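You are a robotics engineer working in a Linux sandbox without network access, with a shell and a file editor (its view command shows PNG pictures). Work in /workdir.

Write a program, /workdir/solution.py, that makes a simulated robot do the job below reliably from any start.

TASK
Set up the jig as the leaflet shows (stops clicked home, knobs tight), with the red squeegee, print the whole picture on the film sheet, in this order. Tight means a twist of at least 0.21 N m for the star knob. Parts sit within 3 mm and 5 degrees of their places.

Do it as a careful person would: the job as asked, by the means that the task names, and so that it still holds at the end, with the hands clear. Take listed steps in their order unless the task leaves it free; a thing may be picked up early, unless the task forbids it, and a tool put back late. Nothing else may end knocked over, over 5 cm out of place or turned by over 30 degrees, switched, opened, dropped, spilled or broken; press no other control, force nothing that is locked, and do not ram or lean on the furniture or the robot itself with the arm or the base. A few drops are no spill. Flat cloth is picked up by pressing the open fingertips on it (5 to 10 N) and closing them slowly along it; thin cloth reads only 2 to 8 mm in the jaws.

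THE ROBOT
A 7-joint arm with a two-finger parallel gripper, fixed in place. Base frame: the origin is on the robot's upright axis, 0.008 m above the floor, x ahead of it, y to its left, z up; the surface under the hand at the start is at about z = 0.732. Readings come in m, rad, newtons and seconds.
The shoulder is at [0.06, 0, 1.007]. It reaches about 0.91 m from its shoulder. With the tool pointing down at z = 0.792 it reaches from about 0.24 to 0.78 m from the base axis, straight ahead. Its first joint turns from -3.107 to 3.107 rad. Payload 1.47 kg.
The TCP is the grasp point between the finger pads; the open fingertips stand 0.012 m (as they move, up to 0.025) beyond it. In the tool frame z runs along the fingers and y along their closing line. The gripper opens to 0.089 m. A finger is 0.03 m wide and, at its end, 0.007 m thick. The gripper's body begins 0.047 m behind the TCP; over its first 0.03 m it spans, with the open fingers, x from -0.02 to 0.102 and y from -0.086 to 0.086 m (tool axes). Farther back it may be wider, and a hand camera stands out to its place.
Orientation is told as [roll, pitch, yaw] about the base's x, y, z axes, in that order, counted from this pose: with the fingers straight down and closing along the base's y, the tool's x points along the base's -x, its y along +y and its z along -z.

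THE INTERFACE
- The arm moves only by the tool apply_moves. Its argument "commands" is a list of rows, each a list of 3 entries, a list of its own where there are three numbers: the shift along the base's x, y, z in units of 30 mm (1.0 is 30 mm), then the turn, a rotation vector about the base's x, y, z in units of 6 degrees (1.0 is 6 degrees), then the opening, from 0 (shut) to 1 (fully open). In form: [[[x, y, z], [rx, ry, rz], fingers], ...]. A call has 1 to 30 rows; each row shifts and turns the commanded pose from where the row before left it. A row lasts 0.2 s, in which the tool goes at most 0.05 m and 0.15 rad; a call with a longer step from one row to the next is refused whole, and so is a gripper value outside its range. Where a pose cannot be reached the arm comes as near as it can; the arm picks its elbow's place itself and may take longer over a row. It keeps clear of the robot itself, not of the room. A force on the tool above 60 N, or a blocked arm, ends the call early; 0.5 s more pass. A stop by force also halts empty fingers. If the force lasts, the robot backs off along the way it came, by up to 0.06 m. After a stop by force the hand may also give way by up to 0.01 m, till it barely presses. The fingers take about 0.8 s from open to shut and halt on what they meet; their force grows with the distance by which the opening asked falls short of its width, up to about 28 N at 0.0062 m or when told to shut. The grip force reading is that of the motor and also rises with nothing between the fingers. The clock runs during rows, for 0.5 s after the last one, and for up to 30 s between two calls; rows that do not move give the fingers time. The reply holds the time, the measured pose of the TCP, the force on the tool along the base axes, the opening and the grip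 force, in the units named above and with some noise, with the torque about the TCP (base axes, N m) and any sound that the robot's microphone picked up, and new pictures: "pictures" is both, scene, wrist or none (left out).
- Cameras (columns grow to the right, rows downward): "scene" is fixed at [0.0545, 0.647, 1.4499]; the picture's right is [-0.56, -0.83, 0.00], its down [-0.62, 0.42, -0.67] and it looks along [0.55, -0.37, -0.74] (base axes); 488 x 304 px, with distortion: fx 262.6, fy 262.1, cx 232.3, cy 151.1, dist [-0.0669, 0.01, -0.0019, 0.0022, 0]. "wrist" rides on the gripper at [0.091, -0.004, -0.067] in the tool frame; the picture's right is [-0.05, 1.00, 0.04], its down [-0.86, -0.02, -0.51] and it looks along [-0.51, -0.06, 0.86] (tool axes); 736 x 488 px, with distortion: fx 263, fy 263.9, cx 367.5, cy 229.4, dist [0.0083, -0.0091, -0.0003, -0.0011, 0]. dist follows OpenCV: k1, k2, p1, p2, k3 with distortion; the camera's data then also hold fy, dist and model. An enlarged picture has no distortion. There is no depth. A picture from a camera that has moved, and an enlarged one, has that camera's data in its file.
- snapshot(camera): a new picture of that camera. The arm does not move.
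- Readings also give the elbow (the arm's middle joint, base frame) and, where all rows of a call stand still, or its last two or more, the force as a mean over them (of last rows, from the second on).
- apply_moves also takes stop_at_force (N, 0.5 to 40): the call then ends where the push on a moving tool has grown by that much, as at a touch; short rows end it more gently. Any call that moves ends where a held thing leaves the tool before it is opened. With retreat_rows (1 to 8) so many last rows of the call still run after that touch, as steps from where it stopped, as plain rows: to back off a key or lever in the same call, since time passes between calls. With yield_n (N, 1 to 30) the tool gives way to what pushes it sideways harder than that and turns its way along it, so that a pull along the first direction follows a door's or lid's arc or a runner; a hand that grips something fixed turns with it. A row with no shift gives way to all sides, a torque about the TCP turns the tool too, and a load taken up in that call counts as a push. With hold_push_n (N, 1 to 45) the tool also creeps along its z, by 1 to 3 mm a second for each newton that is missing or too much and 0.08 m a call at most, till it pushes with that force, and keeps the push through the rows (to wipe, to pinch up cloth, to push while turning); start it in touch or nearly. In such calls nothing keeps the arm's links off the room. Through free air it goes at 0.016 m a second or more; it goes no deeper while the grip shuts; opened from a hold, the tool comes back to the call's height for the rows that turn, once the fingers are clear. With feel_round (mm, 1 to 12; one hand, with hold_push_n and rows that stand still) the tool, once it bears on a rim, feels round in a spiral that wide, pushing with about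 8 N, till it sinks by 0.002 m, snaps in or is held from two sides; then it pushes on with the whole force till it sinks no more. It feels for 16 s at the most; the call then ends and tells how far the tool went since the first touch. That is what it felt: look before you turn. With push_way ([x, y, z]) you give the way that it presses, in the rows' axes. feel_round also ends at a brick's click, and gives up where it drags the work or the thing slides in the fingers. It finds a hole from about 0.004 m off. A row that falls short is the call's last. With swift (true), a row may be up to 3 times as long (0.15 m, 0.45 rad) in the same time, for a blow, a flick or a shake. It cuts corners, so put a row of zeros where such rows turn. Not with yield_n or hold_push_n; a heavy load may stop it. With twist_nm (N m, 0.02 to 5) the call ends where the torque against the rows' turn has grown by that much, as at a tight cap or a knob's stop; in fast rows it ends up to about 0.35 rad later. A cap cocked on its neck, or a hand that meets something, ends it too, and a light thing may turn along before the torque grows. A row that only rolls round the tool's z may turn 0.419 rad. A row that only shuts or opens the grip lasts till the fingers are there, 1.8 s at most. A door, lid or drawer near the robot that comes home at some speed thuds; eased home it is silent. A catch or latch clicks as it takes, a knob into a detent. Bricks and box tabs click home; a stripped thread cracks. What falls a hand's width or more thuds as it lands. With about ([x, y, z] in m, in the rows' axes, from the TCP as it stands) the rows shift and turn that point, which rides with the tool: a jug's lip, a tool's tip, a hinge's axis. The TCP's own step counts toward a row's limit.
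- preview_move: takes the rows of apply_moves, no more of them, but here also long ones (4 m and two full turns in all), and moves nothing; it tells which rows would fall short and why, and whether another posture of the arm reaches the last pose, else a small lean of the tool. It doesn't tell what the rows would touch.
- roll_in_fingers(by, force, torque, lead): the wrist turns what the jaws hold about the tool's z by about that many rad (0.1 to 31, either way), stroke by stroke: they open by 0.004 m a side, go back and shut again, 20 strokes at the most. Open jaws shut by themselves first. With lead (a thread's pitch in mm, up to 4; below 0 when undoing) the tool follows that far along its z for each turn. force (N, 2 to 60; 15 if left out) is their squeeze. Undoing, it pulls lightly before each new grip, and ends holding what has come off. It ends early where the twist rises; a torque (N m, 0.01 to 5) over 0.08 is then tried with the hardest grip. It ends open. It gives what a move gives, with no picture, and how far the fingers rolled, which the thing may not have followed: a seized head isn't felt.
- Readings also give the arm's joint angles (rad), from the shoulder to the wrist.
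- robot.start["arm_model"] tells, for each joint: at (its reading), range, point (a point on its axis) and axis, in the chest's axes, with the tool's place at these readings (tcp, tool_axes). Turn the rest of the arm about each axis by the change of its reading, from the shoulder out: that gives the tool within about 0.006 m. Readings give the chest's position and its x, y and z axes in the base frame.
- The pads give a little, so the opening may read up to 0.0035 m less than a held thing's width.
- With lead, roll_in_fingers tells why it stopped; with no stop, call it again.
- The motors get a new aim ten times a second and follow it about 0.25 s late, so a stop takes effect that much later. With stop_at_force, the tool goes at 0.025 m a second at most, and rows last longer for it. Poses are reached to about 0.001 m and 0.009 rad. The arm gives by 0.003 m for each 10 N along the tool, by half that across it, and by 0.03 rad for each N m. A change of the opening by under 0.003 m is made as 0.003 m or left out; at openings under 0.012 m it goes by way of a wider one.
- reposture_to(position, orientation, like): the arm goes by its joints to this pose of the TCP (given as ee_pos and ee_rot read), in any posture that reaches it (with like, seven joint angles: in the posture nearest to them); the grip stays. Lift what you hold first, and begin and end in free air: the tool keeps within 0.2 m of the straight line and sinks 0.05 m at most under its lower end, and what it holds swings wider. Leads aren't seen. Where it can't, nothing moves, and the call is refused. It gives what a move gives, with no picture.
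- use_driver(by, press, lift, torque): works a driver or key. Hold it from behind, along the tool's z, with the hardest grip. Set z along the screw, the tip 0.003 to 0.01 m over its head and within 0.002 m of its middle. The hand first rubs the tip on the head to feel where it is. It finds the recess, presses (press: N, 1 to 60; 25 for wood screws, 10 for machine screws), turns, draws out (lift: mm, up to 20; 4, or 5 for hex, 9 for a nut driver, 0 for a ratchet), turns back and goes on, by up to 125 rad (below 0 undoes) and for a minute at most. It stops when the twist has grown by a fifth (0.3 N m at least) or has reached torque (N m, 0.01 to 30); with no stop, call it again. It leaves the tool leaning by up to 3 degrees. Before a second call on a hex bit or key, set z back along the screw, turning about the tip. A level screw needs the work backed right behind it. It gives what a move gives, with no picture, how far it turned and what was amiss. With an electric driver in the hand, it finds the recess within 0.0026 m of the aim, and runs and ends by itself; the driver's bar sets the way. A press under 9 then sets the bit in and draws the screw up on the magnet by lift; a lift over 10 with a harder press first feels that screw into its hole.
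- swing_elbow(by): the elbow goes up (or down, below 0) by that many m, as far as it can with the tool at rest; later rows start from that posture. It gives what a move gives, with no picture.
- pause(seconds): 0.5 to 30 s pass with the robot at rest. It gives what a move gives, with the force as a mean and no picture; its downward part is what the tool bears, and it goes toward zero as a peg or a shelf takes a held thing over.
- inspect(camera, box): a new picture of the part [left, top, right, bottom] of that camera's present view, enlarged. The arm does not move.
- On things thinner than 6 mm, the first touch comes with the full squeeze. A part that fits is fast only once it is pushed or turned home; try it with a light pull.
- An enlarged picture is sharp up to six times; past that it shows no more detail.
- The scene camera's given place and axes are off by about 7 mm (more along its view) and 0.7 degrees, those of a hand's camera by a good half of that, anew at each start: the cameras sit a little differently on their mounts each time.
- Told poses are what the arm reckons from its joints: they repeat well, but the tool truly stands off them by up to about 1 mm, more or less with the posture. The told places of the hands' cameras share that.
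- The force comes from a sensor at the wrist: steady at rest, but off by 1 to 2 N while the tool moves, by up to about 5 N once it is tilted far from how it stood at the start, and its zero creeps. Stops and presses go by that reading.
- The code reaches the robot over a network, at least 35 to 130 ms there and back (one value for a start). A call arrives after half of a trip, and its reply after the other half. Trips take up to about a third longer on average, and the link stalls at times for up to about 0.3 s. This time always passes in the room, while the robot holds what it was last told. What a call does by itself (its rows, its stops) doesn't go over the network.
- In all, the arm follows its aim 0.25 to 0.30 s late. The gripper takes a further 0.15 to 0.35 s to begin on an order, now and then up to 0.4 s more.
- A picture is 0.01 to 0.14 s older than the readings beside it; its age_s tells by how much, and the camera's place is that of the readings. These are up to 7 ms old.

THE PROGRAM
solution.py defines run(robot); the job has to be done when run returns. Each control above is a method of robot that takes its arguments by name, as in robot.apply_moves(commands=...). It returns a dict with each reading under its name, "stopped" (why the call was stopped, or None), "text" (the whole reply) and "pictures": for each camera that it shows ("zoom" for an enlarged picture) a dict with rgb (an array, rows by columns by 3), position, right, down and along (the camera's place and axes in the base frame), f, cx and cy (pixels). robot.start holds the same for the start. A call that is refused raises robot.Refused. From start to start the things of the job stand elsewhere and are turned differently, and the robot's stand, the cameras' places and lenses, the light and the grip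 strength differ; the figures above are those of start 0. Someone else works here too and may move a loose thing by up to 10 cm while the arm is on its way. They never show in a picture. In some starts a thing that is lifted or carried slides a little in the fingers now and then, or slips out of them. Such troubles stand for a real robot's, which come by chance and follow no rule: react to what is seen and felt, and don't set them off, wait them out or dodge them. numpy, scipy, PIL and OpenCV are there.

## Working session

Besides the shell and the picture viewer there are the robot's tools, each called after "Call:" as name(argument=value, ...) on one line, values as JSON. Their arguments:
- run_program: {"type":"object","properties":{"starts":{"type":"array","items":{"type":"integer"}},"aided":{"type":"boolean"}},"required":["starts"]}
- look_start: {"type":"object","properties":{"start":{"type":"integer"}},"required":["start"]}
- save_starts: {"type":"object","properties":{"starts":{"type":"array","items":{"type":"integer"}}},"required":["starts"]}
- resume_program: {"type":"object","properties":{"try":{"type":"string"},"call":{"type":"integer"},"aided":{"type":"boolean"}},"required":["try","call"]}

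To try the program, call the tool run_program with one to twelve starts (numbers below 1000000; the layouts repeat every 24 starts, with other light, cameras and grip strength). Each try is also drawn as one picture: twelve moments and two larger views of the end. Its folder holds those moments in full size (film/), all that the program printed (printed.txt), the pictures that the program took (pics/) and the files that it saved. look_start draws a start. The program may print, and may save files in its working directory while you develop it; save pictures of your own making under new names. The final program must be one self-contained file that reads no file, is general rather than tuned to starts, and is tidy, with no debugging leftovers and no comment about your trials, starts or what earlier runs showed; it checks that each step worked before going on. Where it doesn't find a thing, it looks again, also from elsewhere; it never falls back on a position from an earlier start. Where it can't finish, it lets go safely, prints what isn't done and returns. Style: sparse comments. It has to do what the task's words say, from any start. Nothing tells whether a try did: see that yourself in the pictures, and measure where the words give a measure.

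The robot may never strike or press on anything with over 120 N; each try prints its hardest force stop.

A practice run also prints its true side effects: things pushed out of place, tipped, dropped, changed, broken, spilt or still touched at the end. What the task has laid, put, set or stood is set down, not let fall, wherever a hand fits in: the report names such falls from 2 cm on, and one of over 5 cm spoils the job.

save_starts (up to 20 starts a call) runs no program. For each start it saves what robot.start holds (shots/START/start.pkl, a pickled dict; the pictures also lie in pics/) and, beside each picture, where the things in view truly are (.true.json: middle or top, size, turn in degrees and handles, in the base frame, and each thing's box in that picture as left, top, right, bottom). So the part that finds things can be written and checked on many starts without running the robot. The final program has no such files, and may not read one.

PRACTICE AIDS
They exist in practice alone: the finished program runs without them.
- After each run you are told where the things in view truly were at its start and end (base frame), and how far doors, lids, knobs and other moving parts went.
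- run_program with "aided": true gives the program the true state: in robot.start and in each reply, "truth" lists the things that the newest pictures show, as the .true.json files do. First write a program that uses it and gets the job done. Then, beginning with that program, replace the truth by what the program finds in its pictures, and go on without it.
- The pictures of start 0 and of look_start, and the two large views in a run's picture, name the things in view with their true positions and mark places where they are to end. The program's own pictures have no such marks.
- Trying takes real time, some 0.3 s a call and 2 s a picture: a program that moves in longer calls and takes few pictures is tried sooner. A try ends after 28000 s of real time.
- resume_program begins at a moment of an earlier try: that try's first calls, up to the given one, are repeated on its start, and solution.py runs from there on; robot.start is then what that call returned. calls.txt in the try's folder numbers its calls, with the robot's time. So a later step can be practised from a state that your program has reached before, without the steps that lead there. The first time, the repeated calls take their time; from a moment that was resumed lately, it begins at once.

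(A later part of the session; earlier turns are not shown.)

```bash
cd /workdir && cat src/c_view.py src/d_jig.py src/e_shapes.py
```

```text
def box_corners(x, y, z):
    return np.array(list(itertools.product(x, y, z)), float)


def hand_pieces(width):
    """The fingers and their links as convex pieces in the tool frame."""
    tip, h = tip_reach(width), width / 2
    pieces = []
    for s in (-1, 1):
        pieces.append(np.r_[box_corners((-0.015, 0.015), (s * h, s * (h + 0.007)), [tip]),
                            box_corners((-0.016, 0.016), (s * h, s * (h + 0.014)), [tip - 0.042])])
        pieces.append(np.r_[box_corners((-0.016, 0.016), (s * (h + 0.002), s * (h + 0.018)), [tip - 0.038]),
                            box_corners((-0.018, 0.018), (s * (h + 0.002), s * (h + 0.040)), [tip - 0.062]),
                            box_corners((-0.018, 0.018), (s * 0.012, s * 0.055), [-0.095])])
    return pieces


class Calibration:
    """How far the hand's camera is off its told place, and the joints are off their readings."""

    def __init__(self, x=np.zeros(13)):
        self.mount, self.offsets = Pose(x[:3], turn(x[3:6])), x[6:]

    def tool_error(self, view):
        points, axes = view.joints
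        R = turn(self.offsets @ axes)
        return Pose(view.tool.p + self.offsets @ np.cross(axes, view.tool.p - points) - R @ view.tool.p, R)

    def camera(self, view):
        return self.tool_error(view) * view.told * self.mount


class View:
    """A picture with its camera, which may ride on the arm."""

    def __init__(self, picture, arm=None, calibration=Calibration()):
        self.rgb = np.asarray(picture["rgb"], np.float32)
        self.light = self.rgb.mean(2) + 5
        self.size = vec(*self.rgb.shape[1::-1])
        u, _, vt = np.linalg.svd(np.c_[picture["right"], picture["down"], picture["along"]])
        self.told = Pose(picture["position"], u @ vt)
        self.f = vec(picture["f"], picture.get("fy", picture["f"]))
        self.centre = vec(picture["cx"], picture["cy"])
        self.dist = np.array(picture.get("dist", np.zeros(5)), float)
        self.pose, self.clear = self.told, np.ones(self.rgb.shape[:2], np.uint8)
        if arm:
            self.tool, self.width, self.joints = arm.pose, arm.width, arm.kin.forward(arm.joints)[1:]
            self.correct(calibration)

    def correct(self, calibration):
        self.pose = calibration.camera(self)
        self.clear[:] = 1
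        for piece in hand_pieces(self.width) + [box_corners((-0.02, 0.022), (-0.04, 0.04), (-0.045, -0.08))]:
            hull = cv2.convexHull(np.round(self.project(self.tool(piece))).astype(np.int32))
            cv2.fillConvexPoly(self.clear, hull, 0)
            cv2.polylines(self.clear, [hull], True, 0, int(self.f[0] * 0.02) + 3)

    def bend(self, xy):
        k1, k2, p1, p2, k3 = self.dist
        x, y = xy[..., 0], xy[..., 1]
        r2 = np.minimum(x * x + y * y, 1.3 * np.sum((self.size / 2 / self.f) ** 2))
        k = 1 + r2 * (k1 + r2 * (k2 + r2 * k3))
        return np.stack([x * k + 2 * p1 * x * y + p2 * (r2 + 2 * x * x),
                         y * k + p1 * (r2 + 2 * y * y) + 2 * p2 * x * y], -1)

    def project(self, points, pose=None):
        q = (pose or self.pose).local(points)
        xy = q[..., :2] / np.maximum(q[..., 2:], 0.1 * np.abs(q[..., :2]).max(-1, keepdims=True) + 1e-9)
        return self.bend(xy) * self.f + self.centre

    def rays(self, pixels):
        seen = (np.asarray(pixels, float) - self.centre) / self.f
        xy = seen.copy()
        for _ in range(12):
            xy += 0.8 * (seen - self.bend(xy))
        return unit(np.concatenate([xy, np.ones_like(xy[..., :1])], -1) @ self.pose.R.T)

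    def on_level(self, pixels, z):
        rays = self.rays(pixels)
        return self.pose.p + rays * ((z - self.pose.p[2]) / np.minimum(rays[..., 2:], -1e-3))

    @staticmethod
    def sample(image, pixels, how=cv2.INTER_LINEAR):
        flat = pixels.reshape(-1, 2).astype(np.float32)
        grid = np.resize(flat, (len(flat) // 512 + 1, 512, 2))
        out = cv2.remap(image, grid, None, how, borderMode=cv2.BORDER_REPLICATE)
        return out.reshape(-1, *image.shape[2:])[:len(flat)].reshape(*pixels.shape[:-1], *image.shape[2:])

    def shows(self, pixels, margin=2):
        inside = np.all((pixels >= margin) & (pixels <= self.size - 1 - margin), -1)
        return inside & (self.sample(self.clear, pixels, cv2.INTER_NEAREST) > 0)

    def plan(self, frame, xs, ys, image=None):
        """The picture laid flat on the frame's xy plane, indexed [x, y], and where it is valid."""
        x, y = np.meshgrid(xs, ys, indexing="ij")
        pixels = self.project(frame(np.stack([x, y, 0 * x], -1)))
        return self.sample(self.rgb if image is None else image, pixels), self.shows(pixels)

    def scale(self, point):
        """Pixels to the metre, for small things at this point."""
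        return self.f[0] / max(self.pose.local(point)[2], 0.6 * norm(self.pose.p - point))

    def find_edges(self, pixels, normals, reach, tint=None, top=1.0):
        """Along each normal, the place within reach where the light, or else the tint, drops most steeply, and how steeply."""
        def drop(values):
            return -ndimage.gaussian_filter1d(values, 1.6, axis=1, order=1, mode="nearest")

        step = max(0.5, reach / 40)
        offsets = np.arange(-int(reach / step) - 4, int(reach / step) + 5) * step
        spots = pixels[:, None] + normals[:, None] * offsets[:, None]
        light = self.sample(self.light, spots)
        if tint is None:
            slope = drop(light)
        else:
            tint = np.minimum(self.sample(tint, spots), top)
            slope = drop(tint) + np.abs(drop(np.log(light))) * np.minimum(ndimage.maximum_filter1d(tint, 7), 1)
        best = 3 + slope[:, 3:-3].argmax(1)
        a, b, c = (slope[np.arange(len(best)), best + k] for k in (-1, 0, 1))
        shift = offsets[best] + step * np.clip(0.5 * (a - c) / np.minimum(a - 2 * b + c, -1e-9), -1, 1)
        found = pixels + normals * shift[:, None]
        good = self.shows(pixels) & self.shows(found, 4) & (b >= a) & (b >= c)
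        return found, np.where(good, b, 0.0)

    def edge_normals(self, points, tangents, outward):
        pixels = self.project(points)
        along = unit(self.project(points + 1e-4 * tangents) - pixels)
        normals = np.c_[along[:, 1], -along[:, 0]]
        return pixels, normals * np.sign(np.sum(normals * (self.project(points + 1e-4 * outward) - pixels), 1))[:, None]


def rectangle_edges(x, y, z, gap=0.004, trim=0.005):
    """Points along a level rectangle's sides, with their tangents and outward directions."""
    corners = np.array([(x[0], y[0], z), (x[1], y[0], z), (x[1], y[1], z), (x[0], y[1], z)], float)
    rows = []
    for a, b in zip(corners, np.roll(corners, -1, 0)):
        t = unit(b - a)
        for s in np.linspace(trim, norm(b - a) - trim, max(3, int(norm(b - a) / gap))):
            rows.append((a + s * t, t, np.cross(t, UP)))
    return np.array(rows)


def robust_fit(misses, x, scale, priors=0):
    """Least squares that heeds outliers little; the last few residuals are priors and keep their weight."""
    for widths in ((6, 3), (2, 1, 1)):
        now, step = misses(x), np.zeros(len(x))
        slopes = np.array([(misses(x + d) - now) / 1e-6 for d in 1e-6 * np.eye(len(x))]).T
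        for widen in widths:
            weight = 1 / np.hypot(1, (now + slopes @ step) / (scale * widen))
            weight[len(weight) - priors:] = 1
            step = np.linalg.lstsq(slopes * weight[:, None], -now * weight, rcond=1e-12)[0]
        x = x + step
    return x
# The jig's frame: origin on the plate midway between the strips, x toward the end with two pins.
PLATE = (-0.155, 0.168), (-0.160, 0.160)
PLATE_HEIGHT = 0.018
FILM = (-0.118, 0.102), (-0.085, 0.085)
STRIPS = [((-0.140, 0.140), (y - 0.009, y + 0.009)) for y in (-0.104, 0.104)]
STRIP_HEIGHT = 0.003
PINS = [vec(0.153, 0.060, 0), vec(0.153, -0.060, 0), vec(0, 0.123, 0)]
PIN_HEIGHT = 0.014
STUDS = [vec(x, y, 0) for y in (0.127, -0.127) for x in (0.085, -0.085)]
STUD_HEIGHT = 0.050


def within(x, y, box, grow=0.0):
    (x0, x1), (y0, y1) = box
    return (x > x0 - grow) & (x < x1 + grow) & (y > y0 - grow) & (y < y1 + grow)


def best_match(plan, xs, ys, paint, radius, yaws):
    """Where the pattern paint(x, y) suits the plan best, as (score, x, y, yaw)."""
    cell = xs[1] - xs[0]
    n = int(radius / cell)
    x, y = np.meshgrid(*[np.arange(-n, n + 1) * cell] * 2, indexing="ij")
    best = (-np.inf,)
    for yaw in yaws:
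        c, s = np.cos(yaw), np.sin(yaw)
        pattern = paint(c * x + s * y, c * y - s * x).astype(np.float32)
        score = cv2.filter2D(plan.astype(np.float32), -1, pattern, borderType=cv2.BORDER_CONSTANT)
        i, j = np.unravel_index(score.argmax(), score.shape)
        best = max(best, (score[i, j] / np.sum(pattern ** 2), xs[i], ys[j], yaw))
    return best


def spot_jig(view, z):
    """A first guess of the jig's pose from the bright sheet and strips on the dark plate, and its score."""
    def detail(image, valid):
        weight = valid.astype(np.float32)
        mean = cv2.GaussianBlur(image * weight, (0, 0), 5) / (cv2.GaussianBlur(weight, (0, 0), 5) + 1e-6)
        return np.clip(cv2.GaussianBlur((image - mean) * weight, (0, 0), 1), -0.3, 0.3)

    def paint(x, y):
        shade = 1.2 * within(x, y, FILM) + 0.7 * (sum(within(x, y, s) for s in STRIPS) - 1 * within(x, y, PLATE))
        return detail(shade.astype(np.float32), x < 9) * within(x, y, PLATE, 0.015)

    xs, ys = np.arange(-0.2, 0.9, 0.005), np.arange(-0.8, 0.8, 0.005)
    plan, valid = view.plan(Pose([0, 0, z]), xs, ys, np.log(view.light))
    score, x, y, yaw = best_match(detail(plan, valid), xs, ys, paint, 0.26, np.radians(np.arange(0, 360, 3)))
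    return score, Pose([x, y, z], rz(yaw))


def jig_edges(eye):
    """Edges from bright to dark that show from the eye's place in the jig's frame."""
    rim = rectangle_edges(*PLATE, -0.0008, 0.006)
    rim = rim[np.sum((eye - rim[:, 0]) * rim[:, 2], 1) < -0.01] * vec(1, 1, -1)[:, None]
    strips = [rectangle_edges(*s, STRIP_HEIGHT - 0.0008, 0.003, 0.004) for s in STRIPS]
    film = rectangle_edges(*FILM, 0.0005)
    edges = np.concatenate([film, rim] + strips)
    return edges, np.arange(len(edges)) < len(film)


def fit_jig(views, jig, reaches, felt=False):
    """Fits the jig's pose and the calibration to the edges, keeping the jig's height if that was felt.

    Also gives the share of the edges that fit.
    """
    def unpack(x):
        return Pose(jig.p + x[:3], rz(x[3]) @ jig.R), Calibration(x[9:])

    def misses(x):
        place, calibration = unpack(x)
        sheet = Pose([x[4], x[5], 0], rz(x[6]))
        out = []
        for view, points, on_film, found, normals in seen:
            points = np.where(on_film[:, None], sheet(points), points)
            pixels = view.project(place(points), calibration.camera(view))
            out.append(np.sum((pixels - found) * normals, 1) + np.where(on_film, x[7], x[8]))
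        errors = [(calibration.tool_error(view)(view.tool.p) - view.tool.p) / 0.0006 for view in views]
        return np.concatenate(out + errors + [x / spread])

    spread = np.r_[1, 1, 1e-5 if felt else 1, 1, [0.003] * 3, 1, 1, [0.012] * 6, [0.002] * 7]
    x, priors = np.zeros(len(spread)), len(spread) + 3 * len(views)
    for reach in reaches:
        place, calibration = unpack(x)
        seen, sought = [], 0
        for view in views:
            view.correct(calibration)
            edges, on_film = jig_edges(place.local(view.pose.p))
            pixels, normals = view.edge_normals(place(edges[:, 0]), edges[:, 1] @ place.R.T, edges[:, 2] @ place.R.T)
            found, strength = view.find_edges(pixels, normals, reach)
            good = strength > 2.5
            sought += view.shows(pixels).sum()
            seen.append((view, edges[good, 0], on_film[good], found[good], normals[good]))
        x = robust_fit(misses, x, 0.1 * reach + 0.1, priors)
    place, calibration = unpack(x)
    for view in views:
        view.correct(calibration)
    return place, calibration, np.sum(np.abs(misses(x)[:-priors]) < 1.0) / max(sought, 200)
def rings(*profile, sides=40):
    angles = np.arange(sides) * 2 * np.pi / sides
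    return np.array([(r * np.cos(a), r * np.sin(a), z) for r, z in profile for a in angles]) * MM


def knob_pieces():
    angles = np.radians(np.arange(-18, 19, 4.5))
    lobe = np.array([(14.3 + 2.0 * np.cos(6 * a)) * level(a) for a in angles] + [vec(8, 7.5, 0), vec(8, -7.5, 0)]) * MM
    lobe = np.r_[lobe + 3 * MM * UP, lobe + 12.5 * MM * UP]
    return [rings((9, -13), (9, 3)), rings((12.3, 3), (12.3, 12.5))] + [lobe @ rz(k * np.pi / 3) for k in range(6)]


def centred(x, y, z):
    return (-x / 2, x / 2), (-y / 2, y / 2), (-z / 2, z / 2)


# Each thing in its own frame: round ones about z, a stop's hole toward -z, the screen's ink toward +x.
ROUND = {"stop": (0.008, 0.021), "spacer": (0.009, 0.027), "knob": (0.0165, 0.026)}
BOXES = {
    "bar": [centred(0.220, 0.040, 0.009)],
    "screen": [((-0.145, 0.145), (y - 0.0125, y + 0.0125), (-0.0125, 0.0125)) for y in (-0.1025, 0.1025)]
    + [((x - 0.0125, x + 0.0125), (-0.115, 0.115), (-0.0125, 0.0125)) for x in (-0.1325, 0.1325)]
    + [((-0.125, 0.125), (-0.095, 0.095), (-0.0125, -0.0105))],
    "squeegee": [((-0.011, 0.011), (-0.075, 0.075), (-0.022, 0.049)), centred(0.008, 0.15, 0.098)],
    "holder": [((-0.024, 0.024), (-0.086, 0.086), (0, 0.009))]
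    + [((-0.024, 0.024), (y - 0.014, y + 0.014), (0, 0.058)) for y in (-0.072, 0.072)],
    "leaflet": [((-0.004, 0.29), (-0.204, 0.204), (-0.06, 0.003))],
    "wall": [((0.45, 0.6), (-1, 1), (0, 1)), ((0.37, 0.6), (0.25, 1), (0, 0.09))],
    "column": [((-0.065, 0.065), (-0.065, 0.065), (-0.4, 0.05))],
    "jig": [PLATE + ((-PLATE_HEIGHT, 0),)] + [strip + ((0, STRIP_HEIGHT),) for strip in STRIPS]
    + [((p[0] - 0.003, p[0] + 0.003), (p[1] - 0.003, p[1] + 0.003), (0, h))
       for places, h in ((PINS, PIN_HEIGHT), (STUDS, STUD_HEIGHT)) for p in places],
}
HANDLE = (0.011, (-0.019, 0.046)), (0.008, (0, 0.0485)), (0.0045, (-0.0225, 0))
PIECES = {"stop": [rings((8, -10.5), (8, 9.2), (7, 10.5))], "spacer": [rings((9, -13.5), (9, 13.5))],
          "knob": knob_pieces(), **{kind: [box_corners(*b) for b in boxes] for kind, boxes in BOXES.items()},
          "squeegee": [np.concatenate([box_corners((-x, x), (-0.075, 0.075), z) for x, z in HANDLE])]}
MESH = (-0.120, 0.095), (-0.090, 0.090)
ON_SIDE = turn([0, np.pi / 2, 0])


def above_blade(corners, eye):
    """The squeegee's handle without what its blade hides from this place."""
    behind = np.maximum(0.0045 - corners[:, 0] * np.sign(eye[0]), 0)
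    return np.c_[corners[:, :2], np.maximum(corners[:, 2], behind * (-0.0225 - eye[2]) / max(abs(eye[0]), 0.1) - 0.0225)]


class Thing:
    def __init__(self, kind, pose, quality=1.0, size=1.0):
        self.kind, self.pose, self.quality = kind, pose, quality
        self.boxes = size * np.array(BOXES.get(kind, []))
        self.pieces = [size * piece for piece in PIECES[kind]]
        self.corners = np.concatenate(self.pieces)
        self.fixed = kind in ("jig", "holder", "leaflet", "wall", "column")
        self.way_known = self.fallen = False
        self.failures, self.bad_grips = 0, []

    @property
    def lying(self):
        return abs(self.pose.R[2, 2]) < 0.7

    @property
    def upside_down(self):
        return self.kind in ("stop", "knob") and self.pose.R[2, 2] < -0.7

    @property
    def rest_height(self):
        """How high its middle is above its lowest point."""
        return -np.min(self.corners @ self.pose.R[2])

    def distances(self, points):
        """How far the points are from each of the thing's pieces; below zero within it."""
        q = self.pose.local(points)
        if self.kind in ROUND:
            radius, height = ROUND[self.kind]
            gaps = [np.c_[np.hypot(q[:, 0], q[:, 1]) - radius, np.abs(q[:, 2]) - height / 2]]
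        else:
            gaps = [np.maximum(np.min(box, 1) - q, q - np.max(box, 1)) for box in self.boxes]
        return np.array([np.linalg.norm(np.maximum(g, 0), axis=1) + np.minimum(g.max(1), 0) for g in gaps])

    def distance(self, points):
        return self.distances(points).min(0)

    def points(self):
        if self.kind in ROUND:
            radius, height = np.array(ROUND[self.kind]) / MM
            return rings(*[(radius, z) for z in np.linspace(-height / 2, height / 2, 5)], sides=16)
        return np.concatenate([skin((x, y, z[0]), (x, y, z[1]), 0.012) for x, y, z in self.boxes])

    def hulls(self, view, chosen=True):
        for piece in itertools.compress(self.pieces, np.broadcast_to(chosen, len(self.pieces))):
            if self.kind == "squeegee":
                piece = above_blade(piece, self.pose.local(view.pose.p))
            if view.pose.local(self.pose(piece))[:, 2].max() > 0:
                pixels = view.project(self.pose(piece))
                order = cv2.convexHull(pixels.astype(np.float32), returnPoints=False)[:, 0]
                yield piece[order], pixels[order]

    def mask(self, view, grow=0.0, chosen=True):
        mask = np.zeros(view.rgb.shape[:2], np.uint8)
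        rim = int(min(2 * grow * view.f[0] / max(view.pose.local(self.pose.p)[2], 0.1), 200))
        for _, pixels in self.hulls(view, chosen):
            hull = np.round(pixels).astype(np.int32)
            cv2.fillConvexPoly(mask, hull, 1)
            if rim:
                cv2.polylines(mask, [hull], True, 1, rim)
        return mask > 0

    def outline(self, view, count=150):
        """Evenly spread points of the thing, in its own frame, that lie on its outline in the view, with the normals there."""
        hulls = list(self.hulls(view))
        if not hulls:
            return np.zeros((0, 3)), np.zeros((0, 2))
        corners, pixels = (np.concatenate(part) for part in zip(*hulls))
        firsts = np.cumsum([0] + [len(hull) for hull, _ in hulls])
        following = np.arange(1, len(pixels) + 1)
        following[firsts[1:] - 1] = firsts[:-1]
        sides = pixels[following] - pixels
        normals = unit(np.c_[sides[:, 1], -sides[:, 0]])
        ends, gap = np.r_[0, np.cumsum(np.linalg.norm(sides, axis=1))], 2 * np.ptp(pixels, axis=0).sum() / count
        at = np.interp(np.arange(gap / 4, ends[-1], gap / 2), ends, np.arange(len(ends)))
        i, share = at.astype(int) % len(pixels), at[:, None] % 1
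        spots = pixels[i] + share * sides[i] + 0.3 * normals[i]
        free = np.maximum.reduceat(spots @ normals.T - np.sum(pixels * normals, 1), firsts[:-1], axis=1).min(1) > 0
        kept = np.flatnonzero(free)[np.unique(spots[free] // gap @ (1, 1e4), return_index=True)[1]]
        return (corners[i] + share * (corners[following[i]] - corners[i]))[kept], normals[i][kept]

    def mesh_border(self, view):
        """The same for the border of a screen's teal area, which the frame hides in part."""
        eye, opening, parts = self.pose.local(view.pose.p), centred(0.24, 0.18, 0)[:2], []
        for (own, z), (other, other_z) in itertools.permutations([(MESH, -0.0103), (opening, 0.012)]):
            edges = rectangle_edges(*own, z)
            through = eye + (edges[:, 0] - eye) * (eye[2] - other_z) / (eye[2] - z)
            parts.append(edges[within(through[:, 0], through[:, 1], other, 0.0005)])
        edges, R = np.concatenate(parts), self.pose.R
        return edges[:, 0], view.edge_normals(self.pose(edges[:, 0]), edges[:, 1] @ R.T, edges[:, 2] @ R.T)[1]
```

```bash
cd /workdir && cat src/f_see.py src/g_bench.py
```

```text
def ramp(x, low, high):
    return np.clip((x - low) / (high - low), 0, 1).astype(np.float32)


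def tint(view, kind):
    """How much each pixel has the colour of this kind of thing: 0 like the table, about 1 or more on such a thing."""
    tone = np.log((cv2.GaussianBlur(view.rgb, (0, 0), 0.5 + view.f[0] / 2000) + 4) / (view.table + 4))
    red, yellow, dark = tone[..., 0] - tone[..., 1], tone[..., 1] - tone[..., 2], -tone.mean(2)
    if kind in ("stop", "squeegee"):
        amber = np.exp(-red) - np.exp(-red - yellow)
        value = (red - 0.9 * np.maximum(amber, 0) - 0.1) / (0.45 if kind == "stop" else 0.32)
    elif kind == "spacer":
        glare = ramp(view.rgb[..., 1], 225, 255)
        value = (yellow + 0.2 * glare - 0.8 * np.maximum(red - 0.25, 0) - 0.1) / 0.38
    elif kind == "bar":
        value = (np.minimum(-yellow - 0.3 * red, -1.3 * yellow) - 0.15) / 0.4
    elif kind == "screen":
        value = np.minimum((-red - 0.4 * np.maximum(yellow, 0) + 0.2) / 0.5, 1)
    else:
        value = (dark - 1.5 * np.maximum(yellow, -0.15) - 3 * np.maximum(np.abs(red + 0.03) - 0.08, 0) - 0.1) / 0.6
    return np.clip(value, 0, 3).astype(np.float32)


def flat_move(pose, x):
    return Pose(pose.p + vec(x[0], x[1], 0), rz(x[2]) @ pose.R)


def slide(hold, change):
    """A pose in the tool frame, after as much of the change as the pads allow."""
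    return Pose(change.p * (1, 0, 1), turn(turn_of(change.R) * (0, 1, 0))) * hold


def rocking_move(pose, x):
    return flat_move(pose, x) * Pose(R=turn([0, x[3], 0]))


def free_move(pose, x):
    return Pose(pose.p + x[:3], turn(x[3:6]) @ pose.R)


ANYHOW = {"move": free_move, "spread": (0.1, 0.1, 0.1, 1, 1, 1)}


class Shot:
    """A view as it shows one kind of thing: how much each pixel has its colour, and which pixels count."""

    def __init__(self, view, kind, valid=None):
        self.view, self.kind, self.tint = view, kind, tint(view, kind)
        self.image = np.minimum(self.tint, 1)
        self.valid = view.clear > 0 if valid is None else valid

    def only(self, pixels):
        shot = copy.copy(self)
        shot.valid = self.valid & pixels
        return shot

    def counts(self, pixels):
        return self.view.shows(pixels) & (self.view.sample(self.valid.view(np.uint8), pixels, cv2.INTER_NEAREST) > 0)

    def cover(self, thing, hidden=False):
        """The share of the thing that is in plain view, and how much of that has its colour."""
        mask = thing.mask(self.view)
        whole = self.view.shows(self.view.project(thing.pose(thing.corners))).mean()
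        shown = mask & self.valid & np.logical_not(hidden)
        return min(whole, shown.sum() / max(mask.sum(), 1)), float(self.image[shown].mean()) if shown.any() else 0.0

    def depth(self, thing):
        """How deep the colour is where the thing is palest."""
        inside = self.tint[thing.mask(self.view) & self.valid]
        return float(np.percentile(np.r_[inside[inside > 0.5], 1], 35))

    def edges(self, thing, span, least):
        """Points of the thing's outline, the edges found for them, their normals; and how many there should be."""
        view = self.view
        points, normals = thing.mesh_border(view) if thing.kind == "screen" else thing.outline(view)
        if len(points) < 20:
            return (points[:0], normals[:0], normals[:0]), 20
        pixels = view.project(thing.pose(points))
        found, strength = view.find_edges(pixels, normals, span, self.tint, self.depth(thing))
        shown = self.counts(pixels)
        good = shown & (strength > 0.02)
        return (points[good], found[good], normals[good]), max(shown.sum(), least * len(shown))

    def align(self, things, reach):
        """Shifts each guess by up to so many mm to where edges run most along its outline. Returns how well they do."""
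        def fading(patch, faint):
            fade = np.dstack([-ndimage.gaussian_filter(patch, 0.7, order) for order in ((0, 1), (1, 0))])
            return fade / np.maximum(np.linalg.norm(fade, axis=2, keepdims=True), faint)

        view, scores = self.view, []
        middle, scale = view.project(things[0].pose.p), view.scale(things[0].pose.p) * MM
        grid, shifts = np.mgrid[-40:41, -40:41].T, np.mgrid[-reach:reach + 1, -reach:reach + 1].T.reshape(-1, 1, 2)
        tint, light = (view.sample(image, middle + scale * grid) for image in (self.tint, view.light))
        rim = ramp(ndimage.maximum_filter(tint, 3), 0.2, 0.6)[..., None]
        field = np.dstack([fading(tint, 0.07), rim * fading(np.log(light), 0.05), self.counts(middle + scale * grid)])
        for thing in things:
            points, normals = thing.outline(view, 80)
            at = view.sample(field, (view.project(thing.pose(points)) - middle) / scale + 40 + shifts)
            agree = np.maximum(np.sum(at[..., :2] * normals, 2), np.abs(np.sum(at[..., 2:4] * normals, 2))) ** 8
            score = np.sum(agree * at[..., 4], 1) / np.maximum(at[..., 4].sum(1), 0.75 * len(points))
            thing.pose = Pose(view.on_level(middle + scale * shifts[score.argmax(), 0], thing.pose.p[2]), thing.pose.R)
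            scores.append(score.max())
        return np.array(scores)


def fit_outline(shots, thing, reaches, move=flat_move, spread=(0.015, 0.015, 3), least=0.28):
    """Moves the thing till its outline lies on the edges in the shots. Returns the share of the outline that does."""
    def misses(x):
        pose = move(start, x)
        return np.concatenate([np.sum((shot.view.project(pose(points)) - found) * normals, 1) + np.tanh(x[-1])
                               for shot, (points, found, normals) in zip(shots, edges)] + [x / (*spread, 0.4)])

    if move is flat_move and thing.kind in ("stop", "spacer") and not thing.lying:
        spread = (*spread[:2], 1e-6)
    start, x = thing.pose, np.zeros(len(spread) + 1)
    for reach in reaches:
        span = max(2.0, reach * shots[0].view.scale(start.p))
        edges, counts = zip(*(shot.edges(thing, span, least) for shot in shots))
        if sum(len(points) for points, _, _ in edges) < 15:
            return 0.0
        x = robust_fit(misses, x, 0.3 + 0.12 * span, len(x))
        thing.pose = move(start, x)
    depths = np.concatenate([shot.view.pose.local(thing.pose(points))[:, 2] for shot, (points, _, _) in zip(shots, edges)])
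    slack = np.maximum(1.0, (0.6 if thing.kind in ROUND else 0.9) * MM * shots[0].view.f[0] / np.maximum(depths, 0.04))
    return np.sum(np.abs(misses(x)[:-len(x)]) < slack) / sum(counts)


def wrong_way(view, pose):
    """How unlike the rest of the screen's frame the place of the rail at the ink's end looks."""
    def tone(xs, ys):
        plan, valid = view.plan(pose * Pose([0, 0, 0.0125]), np.linspace(*xs, 20), np.linspace(*ys, 20))
        return [np.log(np.median(plan[valid], 0) + 4)] if valid.mean() > 0.25 else []

    wood, rail = tone((-0.1, 0.1), (0.096, 0.11)) + tone((-0.1, 0.1), (-0.11, -0.096)), tone((0.128, 0.14), (-0.1, 0.1))
    if not wood or not rail:
        return np.nan
    off = rail[0] - np.mean(wood, 0)
    return 0.25 * abs(off.mean()) + norm(np.diff(off))


def fit_screen(shots, mesh, **freedom):
    """The teal mesh gives the screen's pose but for a half turn; the frame reaches farther at the ink's end."""
    fits = [Thing("screen", mesh * Pose(R=rz(flip)) * Pose([-np.mean(MESH[0]), 0, 0])) for flip in (0, np.pi)]
    for fit in fits:
        fit.quality = fit_outline(shots, fit, (0.02, 0.008, 0.003, 0.002), least=0.6, **freedom)
    doubt = np.nansum([wrong_way(shot.view, fits[0].pose) - wrong_way(shot.view, fits[1].pose) for shot in shots])
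    screen = fits[int(doubt > 0)]
    screen.way_known = abs(doubt) > 0.05
    return screen


def blade_colour(shots, pose):
    """How amber the place of the blade looks, if the squeegee lies so."""
    points = pose(list(itertools.product([0], np.linspace(-0.07, 0.07, 15), (-0.036, -0.04, -0.044))))
    return np.mean([shot.view.sample(tint(shot.view, "spacer"), shot.view.project(points)) for shot in shots])


def fit_fallen(shots, middle, yaw):
    """Fits of a large thing that lies anyhow, with the middle and the length of its coloured part roughly as given."""
    kind = shots[0].kind
    if kind == "screen":
        return [fit_screen(shots, Pose(middle, rz(yaw + k * np.pi / 2)), **ANYHOW) for k in range(2)]
    own = Pose() if kind == "bar" else Pose([0, 0, -0.0135], rz(np.pi / 2))
    fits = [Thing(kind, Pose(middle, rz(yaw) @ turn([roll, 0, 0])) * own) for roll in (0, 0.7, -0.7, np.pi / 2)]
    for fit in fits:
        fit.quality = fit_outline(shots, fit, (0.02, 0.008, 0.003, 0.002), **ANYHOW)
    fit = max(fits, key=lambda fit: fit.quality)
    ways = fit.pose, fit.pose * own.inv() * Pose(R=TOOL_DOWN) * own
    fit.pose = max(ways, key=lambda pose: pose.R[2, 2] if kind == "bar" else blade_colour(shots, pose) + pose.R[2, 2] ** 3)
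    return [fit]


def rests(kind):
    """The axes that a round part may rest in: standing, and all others."""
    if kind != "knob":
        return [np.eye(3)], [rz(k * np.pi / 9) @ ON_SIDE for k in range(9)]
    standing = [rz(k * np.pi / 15) for k in range(5)]
    lying = [rz(k * np.pi / 9) @ turn([0, tilt, 0]) @ rz(np.pi / 6) for k in range(18) for tilt in (1.17, np.pi / 2)]
    return standing, [axes @ TOOL_DOWN for axes in standing] + lying


def fit_round(shot, pixel, ground, on_pin=False):
    """The round part that best explains the patch of colour at this pixel."""
    fits = []
    for ways, weight in zip(rests(shot.kind), (1,) if on_pin else (0.9, 1) if shot.kind == "stop" else (1, 0.9)):
        guesses = [Thing(shot.kind, Pose(R=axes)) for axes in ways]
        for guess in guesses:
            guess.pose.p = shot.view.on_level(pixel, ground + guess.rest_height)
        for k in np.argsort(-shot.align(guesses, 12))[:2]:
            thing = guesses[k]
            edges = fit_outline([shot], thing, (0.002, 0.001)) * shot.align([thing], 0)[0]
            shown, colour = shot.cover(thing)
            thing.quality = weight * np.sqrt(edges) * min(1, colour / 0.7) * min(1, shown / 0.7)
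            fits.append(thing)
        if max(t.quality for t in fits) > 0.8:
            break
    return max(fits, key=lambda t: t.quality)


def patches(plan, radius):
    """Middles of the patches in a plan that stand out from most of what is around them, the plainest first."""
    inner, fine = (cv2.GaussianBlur(plan.astype(np.float32), (0, 0), k * radius) for k in (0.5, 0.2))
    ring = [np.roll(fine, np.round((radius + 5) * level(k * np.pi / 6)[:2]).astype(int), (0, 1)) for k in range(12)]
    lead = inner - np.sort(ring, 0)[5:9].mean(0)
    peaks = (lead == ndimage.maximum_filter(lead, int(2 * radius))) & (lead > 0.3) & (inner > 0.5)
    return np.argwhere(peaks)[np.argsort(-lead[peaks])]
PARTS = {"screen": 1, "bar": 2, "stop": 3, "spacer": 4, "knob": 4}
BENCH = (-0.215, 0.46), (-0.74, 0.70)


class Bench:
    """What is known to be on the table."""

    def __init__(self, jig, shoulder):
        self.top = jig.raised(-PLATE_HEIGHT)
        self.things = [Thing("jig", jig), Thing("wall", self.top), Thing("column", Pose(shoulder))]
        self.colours = {}

    def all(self, *kinds):
        return [t for t in self.things if t.kind in kinds]

    def loose(self, kind):
        return [t for t in self.all(kind) if not t.fixed]

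    def forget(self, *things):
        self.things = [t for t in self.things if t not in things]

    def ground(self, point, but=None):
        """The height of whatever a small part at this place would rest on."""
        z = self.top.p[2]
        for thing in self.all("jig", "screen", "bar"):
            x, y, _ = thing.pose.local(point)
            for box in BOXES[thing.kind]:
                if thing is not but and np.ptp(box[0]) > 0.01 and within(x, y, box[:2]):
                    z = max(z, thing.pose.p[2] + box[2][1])
        return z

    def bears(self, points):
        x, y, _ = self.top.local(points).T
        return within(x, y, BENCH, -0.05).all()

    def gap(self, points, room, skip=(), most=0.03):
        """The least distance from the points to the things, less the room that each point asks for."""
        for thing in self.things:
            if thing not in skip:
                corners = thing.pose(thing.corners)
                outside = np.maximum(corners.min(0) - points, points - corners.max(0)).max(1)
                near = outside - room < most
                if near.any():
                    most = min(most, np.min(thing.distance(points[near]) - room[near]))
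        return most

    def plain(self, view, kinds, grow=0.004):
        """The pixels that neither the hand nor things of these kinds take up."""
        valid = view.clear > 0
        for thing in self.all(*kinds):
            valid &= ~thing.mask(view, grow)
        return valid

    def open_to(self, view, kind):
        """The pixels where nothing stands that has a colour like this kind's."""
        alike = {"stop": ("squeegee", "holder"), "spacer": ("holder",)}.get(kind, ())
        valid = self.plain(view, ("leaflet", *alike), 0.002)
        for thing in self.all(kind):
            if thing.fixed:
                valid &= ~thing.mask(view, 0.002)
        return valid

    def unhidden(self, view, thing, skip=()):
        """The pixels where neither the hand nor another thing is in front of this thing."""
        points, first = (thing.corners, 0.005) if thing.kind in ROUND else (thing.points(), 0.012)
        points = thing.pose(points[::len(points) // 80 + 1])
        rays = points + np.arange(first, 0.15, 0.003)[:, None, None] * unit(view.pose.p - points)
        valid = self.open_to(view, thing.kind)
        for other in self.things:
            if other not in (thing, *skip) and (thing.kind, other.kind) != ("squeegee", "holder"):
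                valid &= ~other.mask(view, 0.0015, other.distances(rays.reshape(-1, 3)).min(1)[:len(other.pieces)] < 0)
        return valid

    def in_sight(self, view, thing):
        ray = thing.pose.p + np.arange(0, 0.15, 0.004)[:, None] * unit(view.pose.p - thing.pose.p)
        return all(t.distance(ray).min() > 0 for t in self.all("squeegee", "holder", "screen", "jig") if t is not thing)

    def balance(self, view):
        """Gives the view the table's colour, from itself or else from the last such picture that showed it."""
        pixels = np.stack(np.meshgrid(*[np.arange(4, n, 8) for n in view.size.astype(int)]), -1).reshape(-1, 2)
        x, y, _ = self.top.local(view.on_level(pixels, self.top.p[2])).T
        bare = self.plain(view, set(PIECES) - {"wall", "column"})[pixels[:, 1], pixels[:, 0]] & within(x, y, BENCH, -0.06)
        enlarged = not view.dist.any()
        if bare.sum() > 300:
            self.colours[enlarged] = np.median(view.rgb[pixels[bare, 1], pixels[bare, 0]], 0)
        view.table = self.colours.get(enlarged, self.colours.get(False, np.median(view.rgb, (0, 1))))
        return view

    def plan(self, view, image, height, cell):
        xs, ys = (np.arange(*span, cell) for span in BENCH)
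        plan, valid = view.plan(self.top.raised(height), xs, ys, image)
        eye = self.top.local(view.pose.p)
        steep = np.hypot(xs[:, None] - eye[0], ys - eye[1]) < 1.3 * (eye[2] - height)
        return plan * (valid & steep), xs, ys

    def find_leaflet(self, view):
        """Its eight drawings on white give its place."""
        u, v = (grid.ravel() for grid in np.meshgrid(np.arange(0.008, 0.28, 0.014), np.arange(-0.19, 0.195, 0.014)))
        darkness = {0.056: (1, 0.8, 0.35, 0.45), 0.178: (0.3, 0.45, 0.45, 1)}
        pattern = -sum(dark * within(u - row, v - column, centred(0.056, 0.072, 0)[:2])
                       for row in darkness for column, dark in zip((-0.142, -0.047, 0.047, 0.142), darkness[row]))
        pattern[within(u, v, ((0.017, 0.103), (-0.185, -0.1)))] = -1
        light = cv2.GaussianBlur(view.light, (0, 0), view.f[0] / 80)
        slope = turn([0, -np.pi / 3, 0])

        def scores(spots, yaw, size):
            pixels = view.project(self.top(spots[:, None] + size * np.c_[u, v, 0 * u] @ (rz(yaw) @ slope).T))
            shown = view.shows(pixels) + 1e-6
            a, b = (shown * (t - np.sum(t * shown, 1, keepdims=True) / shown.sum(1, keepdims=True))
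                    for t in (view.sample(light, pixels), pattern))
            return np.sum(unit(a) * unit(b), 1) * np.minimum(shown.mean(1) / 0.7, 1)

        def misfit(x):
            return (x[3] - 1.07) ** 2 - scores(vec([x[0], x[1], 0]), *x[2:])[0]

        spots = np.array(list(itertools.product(np.arange(0.2, 0.42, 0.012), np.arange(-0.25, 0.25, 0.012), [0])))
        guesses = [np.r_[spots[scores(spots, yaw, size).argmax(), :2], yaw, size]
                   for yaw in np.arange(-0.35, 0.36, 0.07) for size in (1.0, 1.07, 1.14)]
        fit = min((minimize(misfit, x, method="Nelder-Mead") for x in sorted(guesses, key=misfit)[:3]), key=lambda r: r.fun)
        log('leaflet', fit.x, fit.fun)
        if fit.fun < -0.55:
            self.forget(*self.all("leaflet"))
            self.things.append(Thing("leaflet", self.top * Pose([*fit.x[:2], 0], rz(fit.x[2]) @ slope), size=fit.x[3]))

    def spot_screen(self, shot):
        def paint(x, y):
            return 1.5 * within(x + middle, y, MESH) - 0.5 * within(x + middle, y, MESH, 0.02)

        middle = np.mean(MESH[0])
        teal = (ramp(shot.image, 0.55, 0.85) - 0.3) * self.plain(shot.view, ("bar", "leaflet"))
        score, x, y, yaw = best_match(*self.plan(shot.view, teal, 0.01, 0.005), paint, 0.175, np.radians(np.arange(0, 180, 3)))
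        if score > 0.2:
            ground = PLATE_HEIGHT + STRIP_HEIGHT if within(x, y, PLATE) else 0.0
            yield fit_screen([shot], self.top * Pose([x, y, ground + 0.0125], rz(yaw)))

    def find_squeegee(self, views):
        """Only its top shows red at that height from every side. It stands in its holder."""
        def paint(x, y):
            top = BOXES["squeegee"][0][:2]
            return 1.4 * within(x, y, top) - 0.4 * within(x, y, top, 0.012)

        shots = [Shot(view, "squeegee") for view in views]
        red, seen = 1, 0
        for shot in shots:
            plan, xs, ys = self.plan(shot.view, shot.image + 1, 0.105, 0.003)
            red, seen = np.minimum(red, np.where(plan > 0, plan - 1, 1)), seen + (plan > 0)
        score, x, y, yaw = best_match(red * (seen >= min(2, len(views))), xs, ys, paint, 0.1, np.radians(np.arange(-90, 90, 2)))
        if score < 0.3:
            return None
        squeegee = Thing("squeegee", self.top * Pose([x, y, 0.057], rz(yaw)))
        squeegee.quality = fit_outline(shots, squeegee, (0.008, 0.004, 0.002))
        log('squeegee', score, squeegee.quality, self.top.local(squeegee.pose.p))
        self.forget(*self.all("squeegee", "holder"))
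        self.things += [squeegee, Thing("holder", squeegee.pose.raised(-0.057))]
        return squeegee

    def spot_round(self, shot):
        view, kind = shot.view, shot.kind
        radius, height = ROUND[kind]
        middle = 0.6 * height
        plan, xs, ys = self.plan(view, shot.tint * shot.valid, middle, 0.002)
        for i, j in patches(plan, radius / 0.002)[:10]:
            spot = self.top([xs[i], ys[j], middle])
            pixel = view.project(spot)
            grounds = {self.ground(view.on_level(pixel, spot[2] + h)) for h in (0, PLATE_HEIGHT, 0.046)}
            fits = [fit_round(shot, pixel, ground) for ground in grounds]
            fits = [t for t, ground in zip(fits, grounds) if abs(self.ground(t.pose.p) - ground) < 0.004]
            yield from sorted(fits, key=lambda t: -t.quality)[:1]

    def spot_bars(self, shot):
        def paint(x, y):
            return 1.5 * within(x, y, top) - 0.5 * within(x, y, top, 0.006)

        view, top = shot.view, BOXES["bar"][0][:2]
        plan, xs, ys = self.plan(view, ((shot.image - 0.5) * shot.valid).astype(np.float32), 0.009, 0.003)
        for _ in range(2):
            if (plan > 0).sum() < 300:
                return
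            _, x, y, yaw = best_match(plan + 0.6 * np.maximum(plan, 0), xs, ys, paint, 0.125, np.radians(np.arange(0, 180, 3)))
            bar = Thing("bar", self.top * Pose([x, y, 0.0045], rz(yaw)))
            plain = shot.only(self.unhidden(view, bar, self.loose("bar")))
            edges = fit_outline([plain], bar, (0.008, 0.003, 0.002), least=0.5)
            bar.quality = edges * min(1, plain.cover(bar)[1] / 0.8) * min(1, shot.cover(bar)[0] / 0.8)
            yield bar
            q = (np.stack(np.meshgrid(xs, ys, [0], indexing="ij"), -1)[:, :, 0] - [x, y, 0]) @ rz(yaw)
            plan[within(q[..., 0], q[..., 1], top, 0.003)] = -0.5

    def spot(self, shot):
        return {"bar": self.spot_bars, "screen": self.spot_screen}.get(shot.kind, self.spot_round)(shot)

    def stray_shot(self, view, kind):
        """The view without the known things that have this kind's colour."""
        alike = ("stop", "holder") if kind == "squeegee" else ("bar",)
        return Shot(view, kind, self.plain(view, ("leaflet", *alike), 0.003))

    def stray_patch(self, shot):
        """The middle and the way of the largest patch of the colour, if it is large; else None."""
        plan, xs, ys = self.plan(shot.view, shot.image * shot.valid, 0.025, 0.003)
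        solid = ndimage.binary_opening(plan > 0.8)
        labels = ndimage.label(ndimage.binary_dilation(solid, iterations=8))[0] * solid
        sizes = np.bincount(labels[solid], minlength=1)
        if sizes.max() < 130:
            return None
        (i, j), (a, b), angle = cv2.minAreaRect(np.argwhere(labels == sizes.argmax()).astype(np.float32))
        return self.top([xs[0] + 0.003 * i, ys[0] + 0.003 * j, 0.025]), self.top.yaw + np.radians(angle + 90 * (b > a))

    def update(self, view):
        """Takes in the loose parts that the view shows and drops those that are gone. Returns the doubtful ones."""
        doubtful = []
        for kind, count in PARTS.items():
            if len(self.all(kind)) - len(self.loose(kind)) == count:
                self.forget(*self.loose(kind))
                continue
            shot, seen = Shot(view, kind, self.open_to(view, kind)), []
            spotted = [t for t in self.spot(shot) if self.in_sight(view, t)]
            doubtful += [t for t in spotted if t.quality <= 0.64]
            for new in [t for t in spotted if t not in doubtful]:
                apart = {"bar": 0.03, "screen": np.inf}.get(kind, 0.014)
                same = [t for t in self.all(kind) if norm((t.pose.p - new.pose.p)[:2]) < apart]
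                old = same[0] if same else new
                if not same:
                    self.things.append(new)
                    log('   new', kind, (self.top.local(new.pose.p) * 1000).round(), round(new.quality, 2), new.pose.R[2, 2].round())
                elif not old.fixed and not old.fallen:
                    if new.quality > old.quality or new.quality > 0.8 and norm(old.pose.p - new.pose.p) > 0.004:
                        self.shift(old, new)
                seen.append(old)
            for old in self.loose(kind):
                if old not in seen and self.in_sight(view, old):
                    nearer = [t.mask(view) for t in self.all("squeegee", "holder", *ROUND) if t is not old]
                    shown, colour = shot.cover(old, np.any(nearer, 0))
                    if shown > {"bar": 0.45, "screen": 0.85}.get(kind, 0.7) and colour < (0.6 if kind == "bar" else 0.3):
                        log('   gone', kind, (self.top.local(old.pose.p) * 1000).round(), shown, colour)
                        self.forget(old)
        return doubtful

    @staticmethod
    def shift(old, new):
        """Gives a known thing its newly measured pose, keeping which way round it is."""
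        axis = 0 if old.kind == "bar" else 2
        agree = old.pose.R[:, axis] @ new.pose.R[:, axis]
        old.way_known = new.way_known or old.way_known and abs(agree) > 0.9 and norm(old.pose.p - new.pose.p) < 0.014
        flip = np.diag([-1.0, -1, 1]) if old.kind == "bar" else np.diag([1.0, -1, -1])
        old.pose = Pose(new.pose.p, new.pose.R @ flip) if agree < 0 and (old.kind == "bar" or old.way_known) else new.pose
        old.quality = new.quality
```

```bash
cd /workdir && grep -n -B7 -A3 "no clear way" runs/060_start272/log.txt | cut -c1-170 | head -60; grep -nE "log\(|snap\(|G\.get|truth|save_state|open\(" solution.py | head; tail -5 solution.py
```

```text
77-fit stop 0.92 z 0.0 [-0.2 -0.4  0. ] TRUE-off jig [-0.8 -1.7 -0.4] tilt 90
78-54 100s fit_stop/mount/put_round/find/find_hole/travel/climb  command=2 p [  57.2 -252.   117.9] r [-0.004, 0.449, -2.777] F [1.2 0.9 0.6] T [-0.11  0.18 -0.08] w88.8 
79-55 104s fit_stop/mount/put_round/find/find_hole/travel/glide reposture_to  p [  69.5 -232.6  117.8] r [0.0, -0.099, 0.002] F [0.3 0.1 0.1] T [-0.03  0.03  0.  ] w88.8 
80-56 105s fit_stop/mount/put_round/find/find_hole/travel/climb  command=2 p [  69.4 -232.6  103.2] r [0.0, -0.099, 0.0] F [0.3 0.1 0.1] T [-0.04  0.02  0.  ] w88.8 g0.0 
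81-57 fit_stop/mount/put_round/find/find_hole/recheck PIC i0057
82-fit stop 0.98 0.84 [2.1 0.5 0. ] 0.0 TRUE-off jig [-2.6 -0.6 -0.4] tilt 90
83-hole 0.9791588 TRUE-way 0.96
84:FAILED fit_stop no clear way
85-58 snap PIC i0058
86-59 snap/scene_zoom PIC i0059
87-60 132s let_go/jaws  command=1 p [  69.3 -232.6  103.1] r [0.0, -0.099, 0.0] F [0.4 0.2 0.1] T [-0.03  0.04  0.01] w88.8 g0.1 q [ 0.4  0.5  0.   1.7 -0.1  0.9 -2.7] me
--
201-STATE s3 after call 153
202-154 288s fit_stop/mount/put_round/find/look_down/hover/travel/glide reposture_to  p [  73.3 -208.4  106.6] r [0.004, 0.452, -2.691] F [1.4 1.  0.3] T [-0.14  0.19 -0.
203-155 290s fit_stop/mount/put_round/find/look_down/hover/travel/jaws  command=1 p [  73.2 -208.6  106.6] r [0.004, 0.452, -2.691] F [1.3 1.  0.7] T [-0.12  0.21 -0.06] 
204-156 291s fit_stop/mount/put_round/find/look_down/hover/travel/climb  command=2 p [  73.2 -208.6  106.6] r [0.004, 0.452, -2.691] F [1.3 1.  0.6] T [-0.12  0.21 -0.06]
205-157 fit_stop/mount/put_round/find/look_down PIC i0157
206-158 fit_stop/mount/put_round/find/refit PIC i0158
207-fit stop 0.93 z 0.0 [-0.2 -0.4  0. ] TRUE-off jig [-0.6 -1.5 -0.4] tilt 90
208:FAILED fit_stop no clear way
209-159 snap PIC i0159
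210-160 snap/scene_zoom PIC i0160
211-161 323s let_go/jaws  command=1 p [  73.2 -208.6  106.6] r [0.004, 0.452, -2.691] F [1.4 0.9 0.6] T [-0.1   0.21 -0.05] w88.8 g0.1 q [ 0.5  0.3 -0.   2.1  0.   0.3 -0
--
218-168 fit_stop/mount/sits/fit_at PIC i0168
219-sits stop 0.0 0.016750048345952385 TRUE-off jig [ 146.7 -199.8    0.1] tilt 0
220-169 334s fit_stop/mount/put_round/find/look_down/hover/travel/glide reposture_to  p [   8.  -252.2  107.7] r [0.0, 0.452, -2.805] F [1.3 0.8 0.8] T [-0.1   0.21 -0.06
221-170 336s fit_stop/mount/put_round/find/look_down/hover/travel/climb  command=2 p [   6.9 -252.2  106.3] r [0.0, 0.45, -2.807] F [1.2 0.9 0.7] T [-0.11  0.2  -0.06] w8
222-171 fit_stop/mount/put_round/find/look_down PIC i0171
223-172 fit_stop/mount/put_round/find/refit PIC i0172
224-fit stop 0.89 z 0.0 [-0.  -0.3  0. ] TRUE-off jig [-1.3 -1.6 -0.4] tilt 90
225:FAILED fit_stop no clear way
226-173 snap PIC i0173
227-174 snap/scene_zoom PIC i0174
228-175 369s let_go/jaws  command=1 p [   7.  -252.2  106.5] r [0.0, 0.452, -2.807] F [1.2 0.9 0.8] T [-0.1   0.21 -0.05] w88.8 g0.0 q [ 0.3  0.2 -0.   2.3  0.   0.2 -0. 
385:            slope = drop(tint) + np.abs(drop(np.log(light))) * np.minimum(ndimage.maximum_filter1d(tint, 7), 1)
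468:    plan, valid = view.plan(Pose([0, 0, z]), xs, ys, np.log(view.light))
666:    tone = np.log((cv2.GaussianBlur(view.rgb, (0, 0), 0.5 + view.f[0] / 2000) + 4) / (view.table + 4))
754:        field = np.dstack([fading(tint, 0.07), rim * fading(np.log(light), 0.05), self.counts(middle + scale * grid)])
791:        return [np.log(np.median(plan[valid], 0) + 4)] if valid.mean() > 0.25 else []
        print("The jig is set up and the picture is printed.")


def run(robot):
    Job(robot).work()
```

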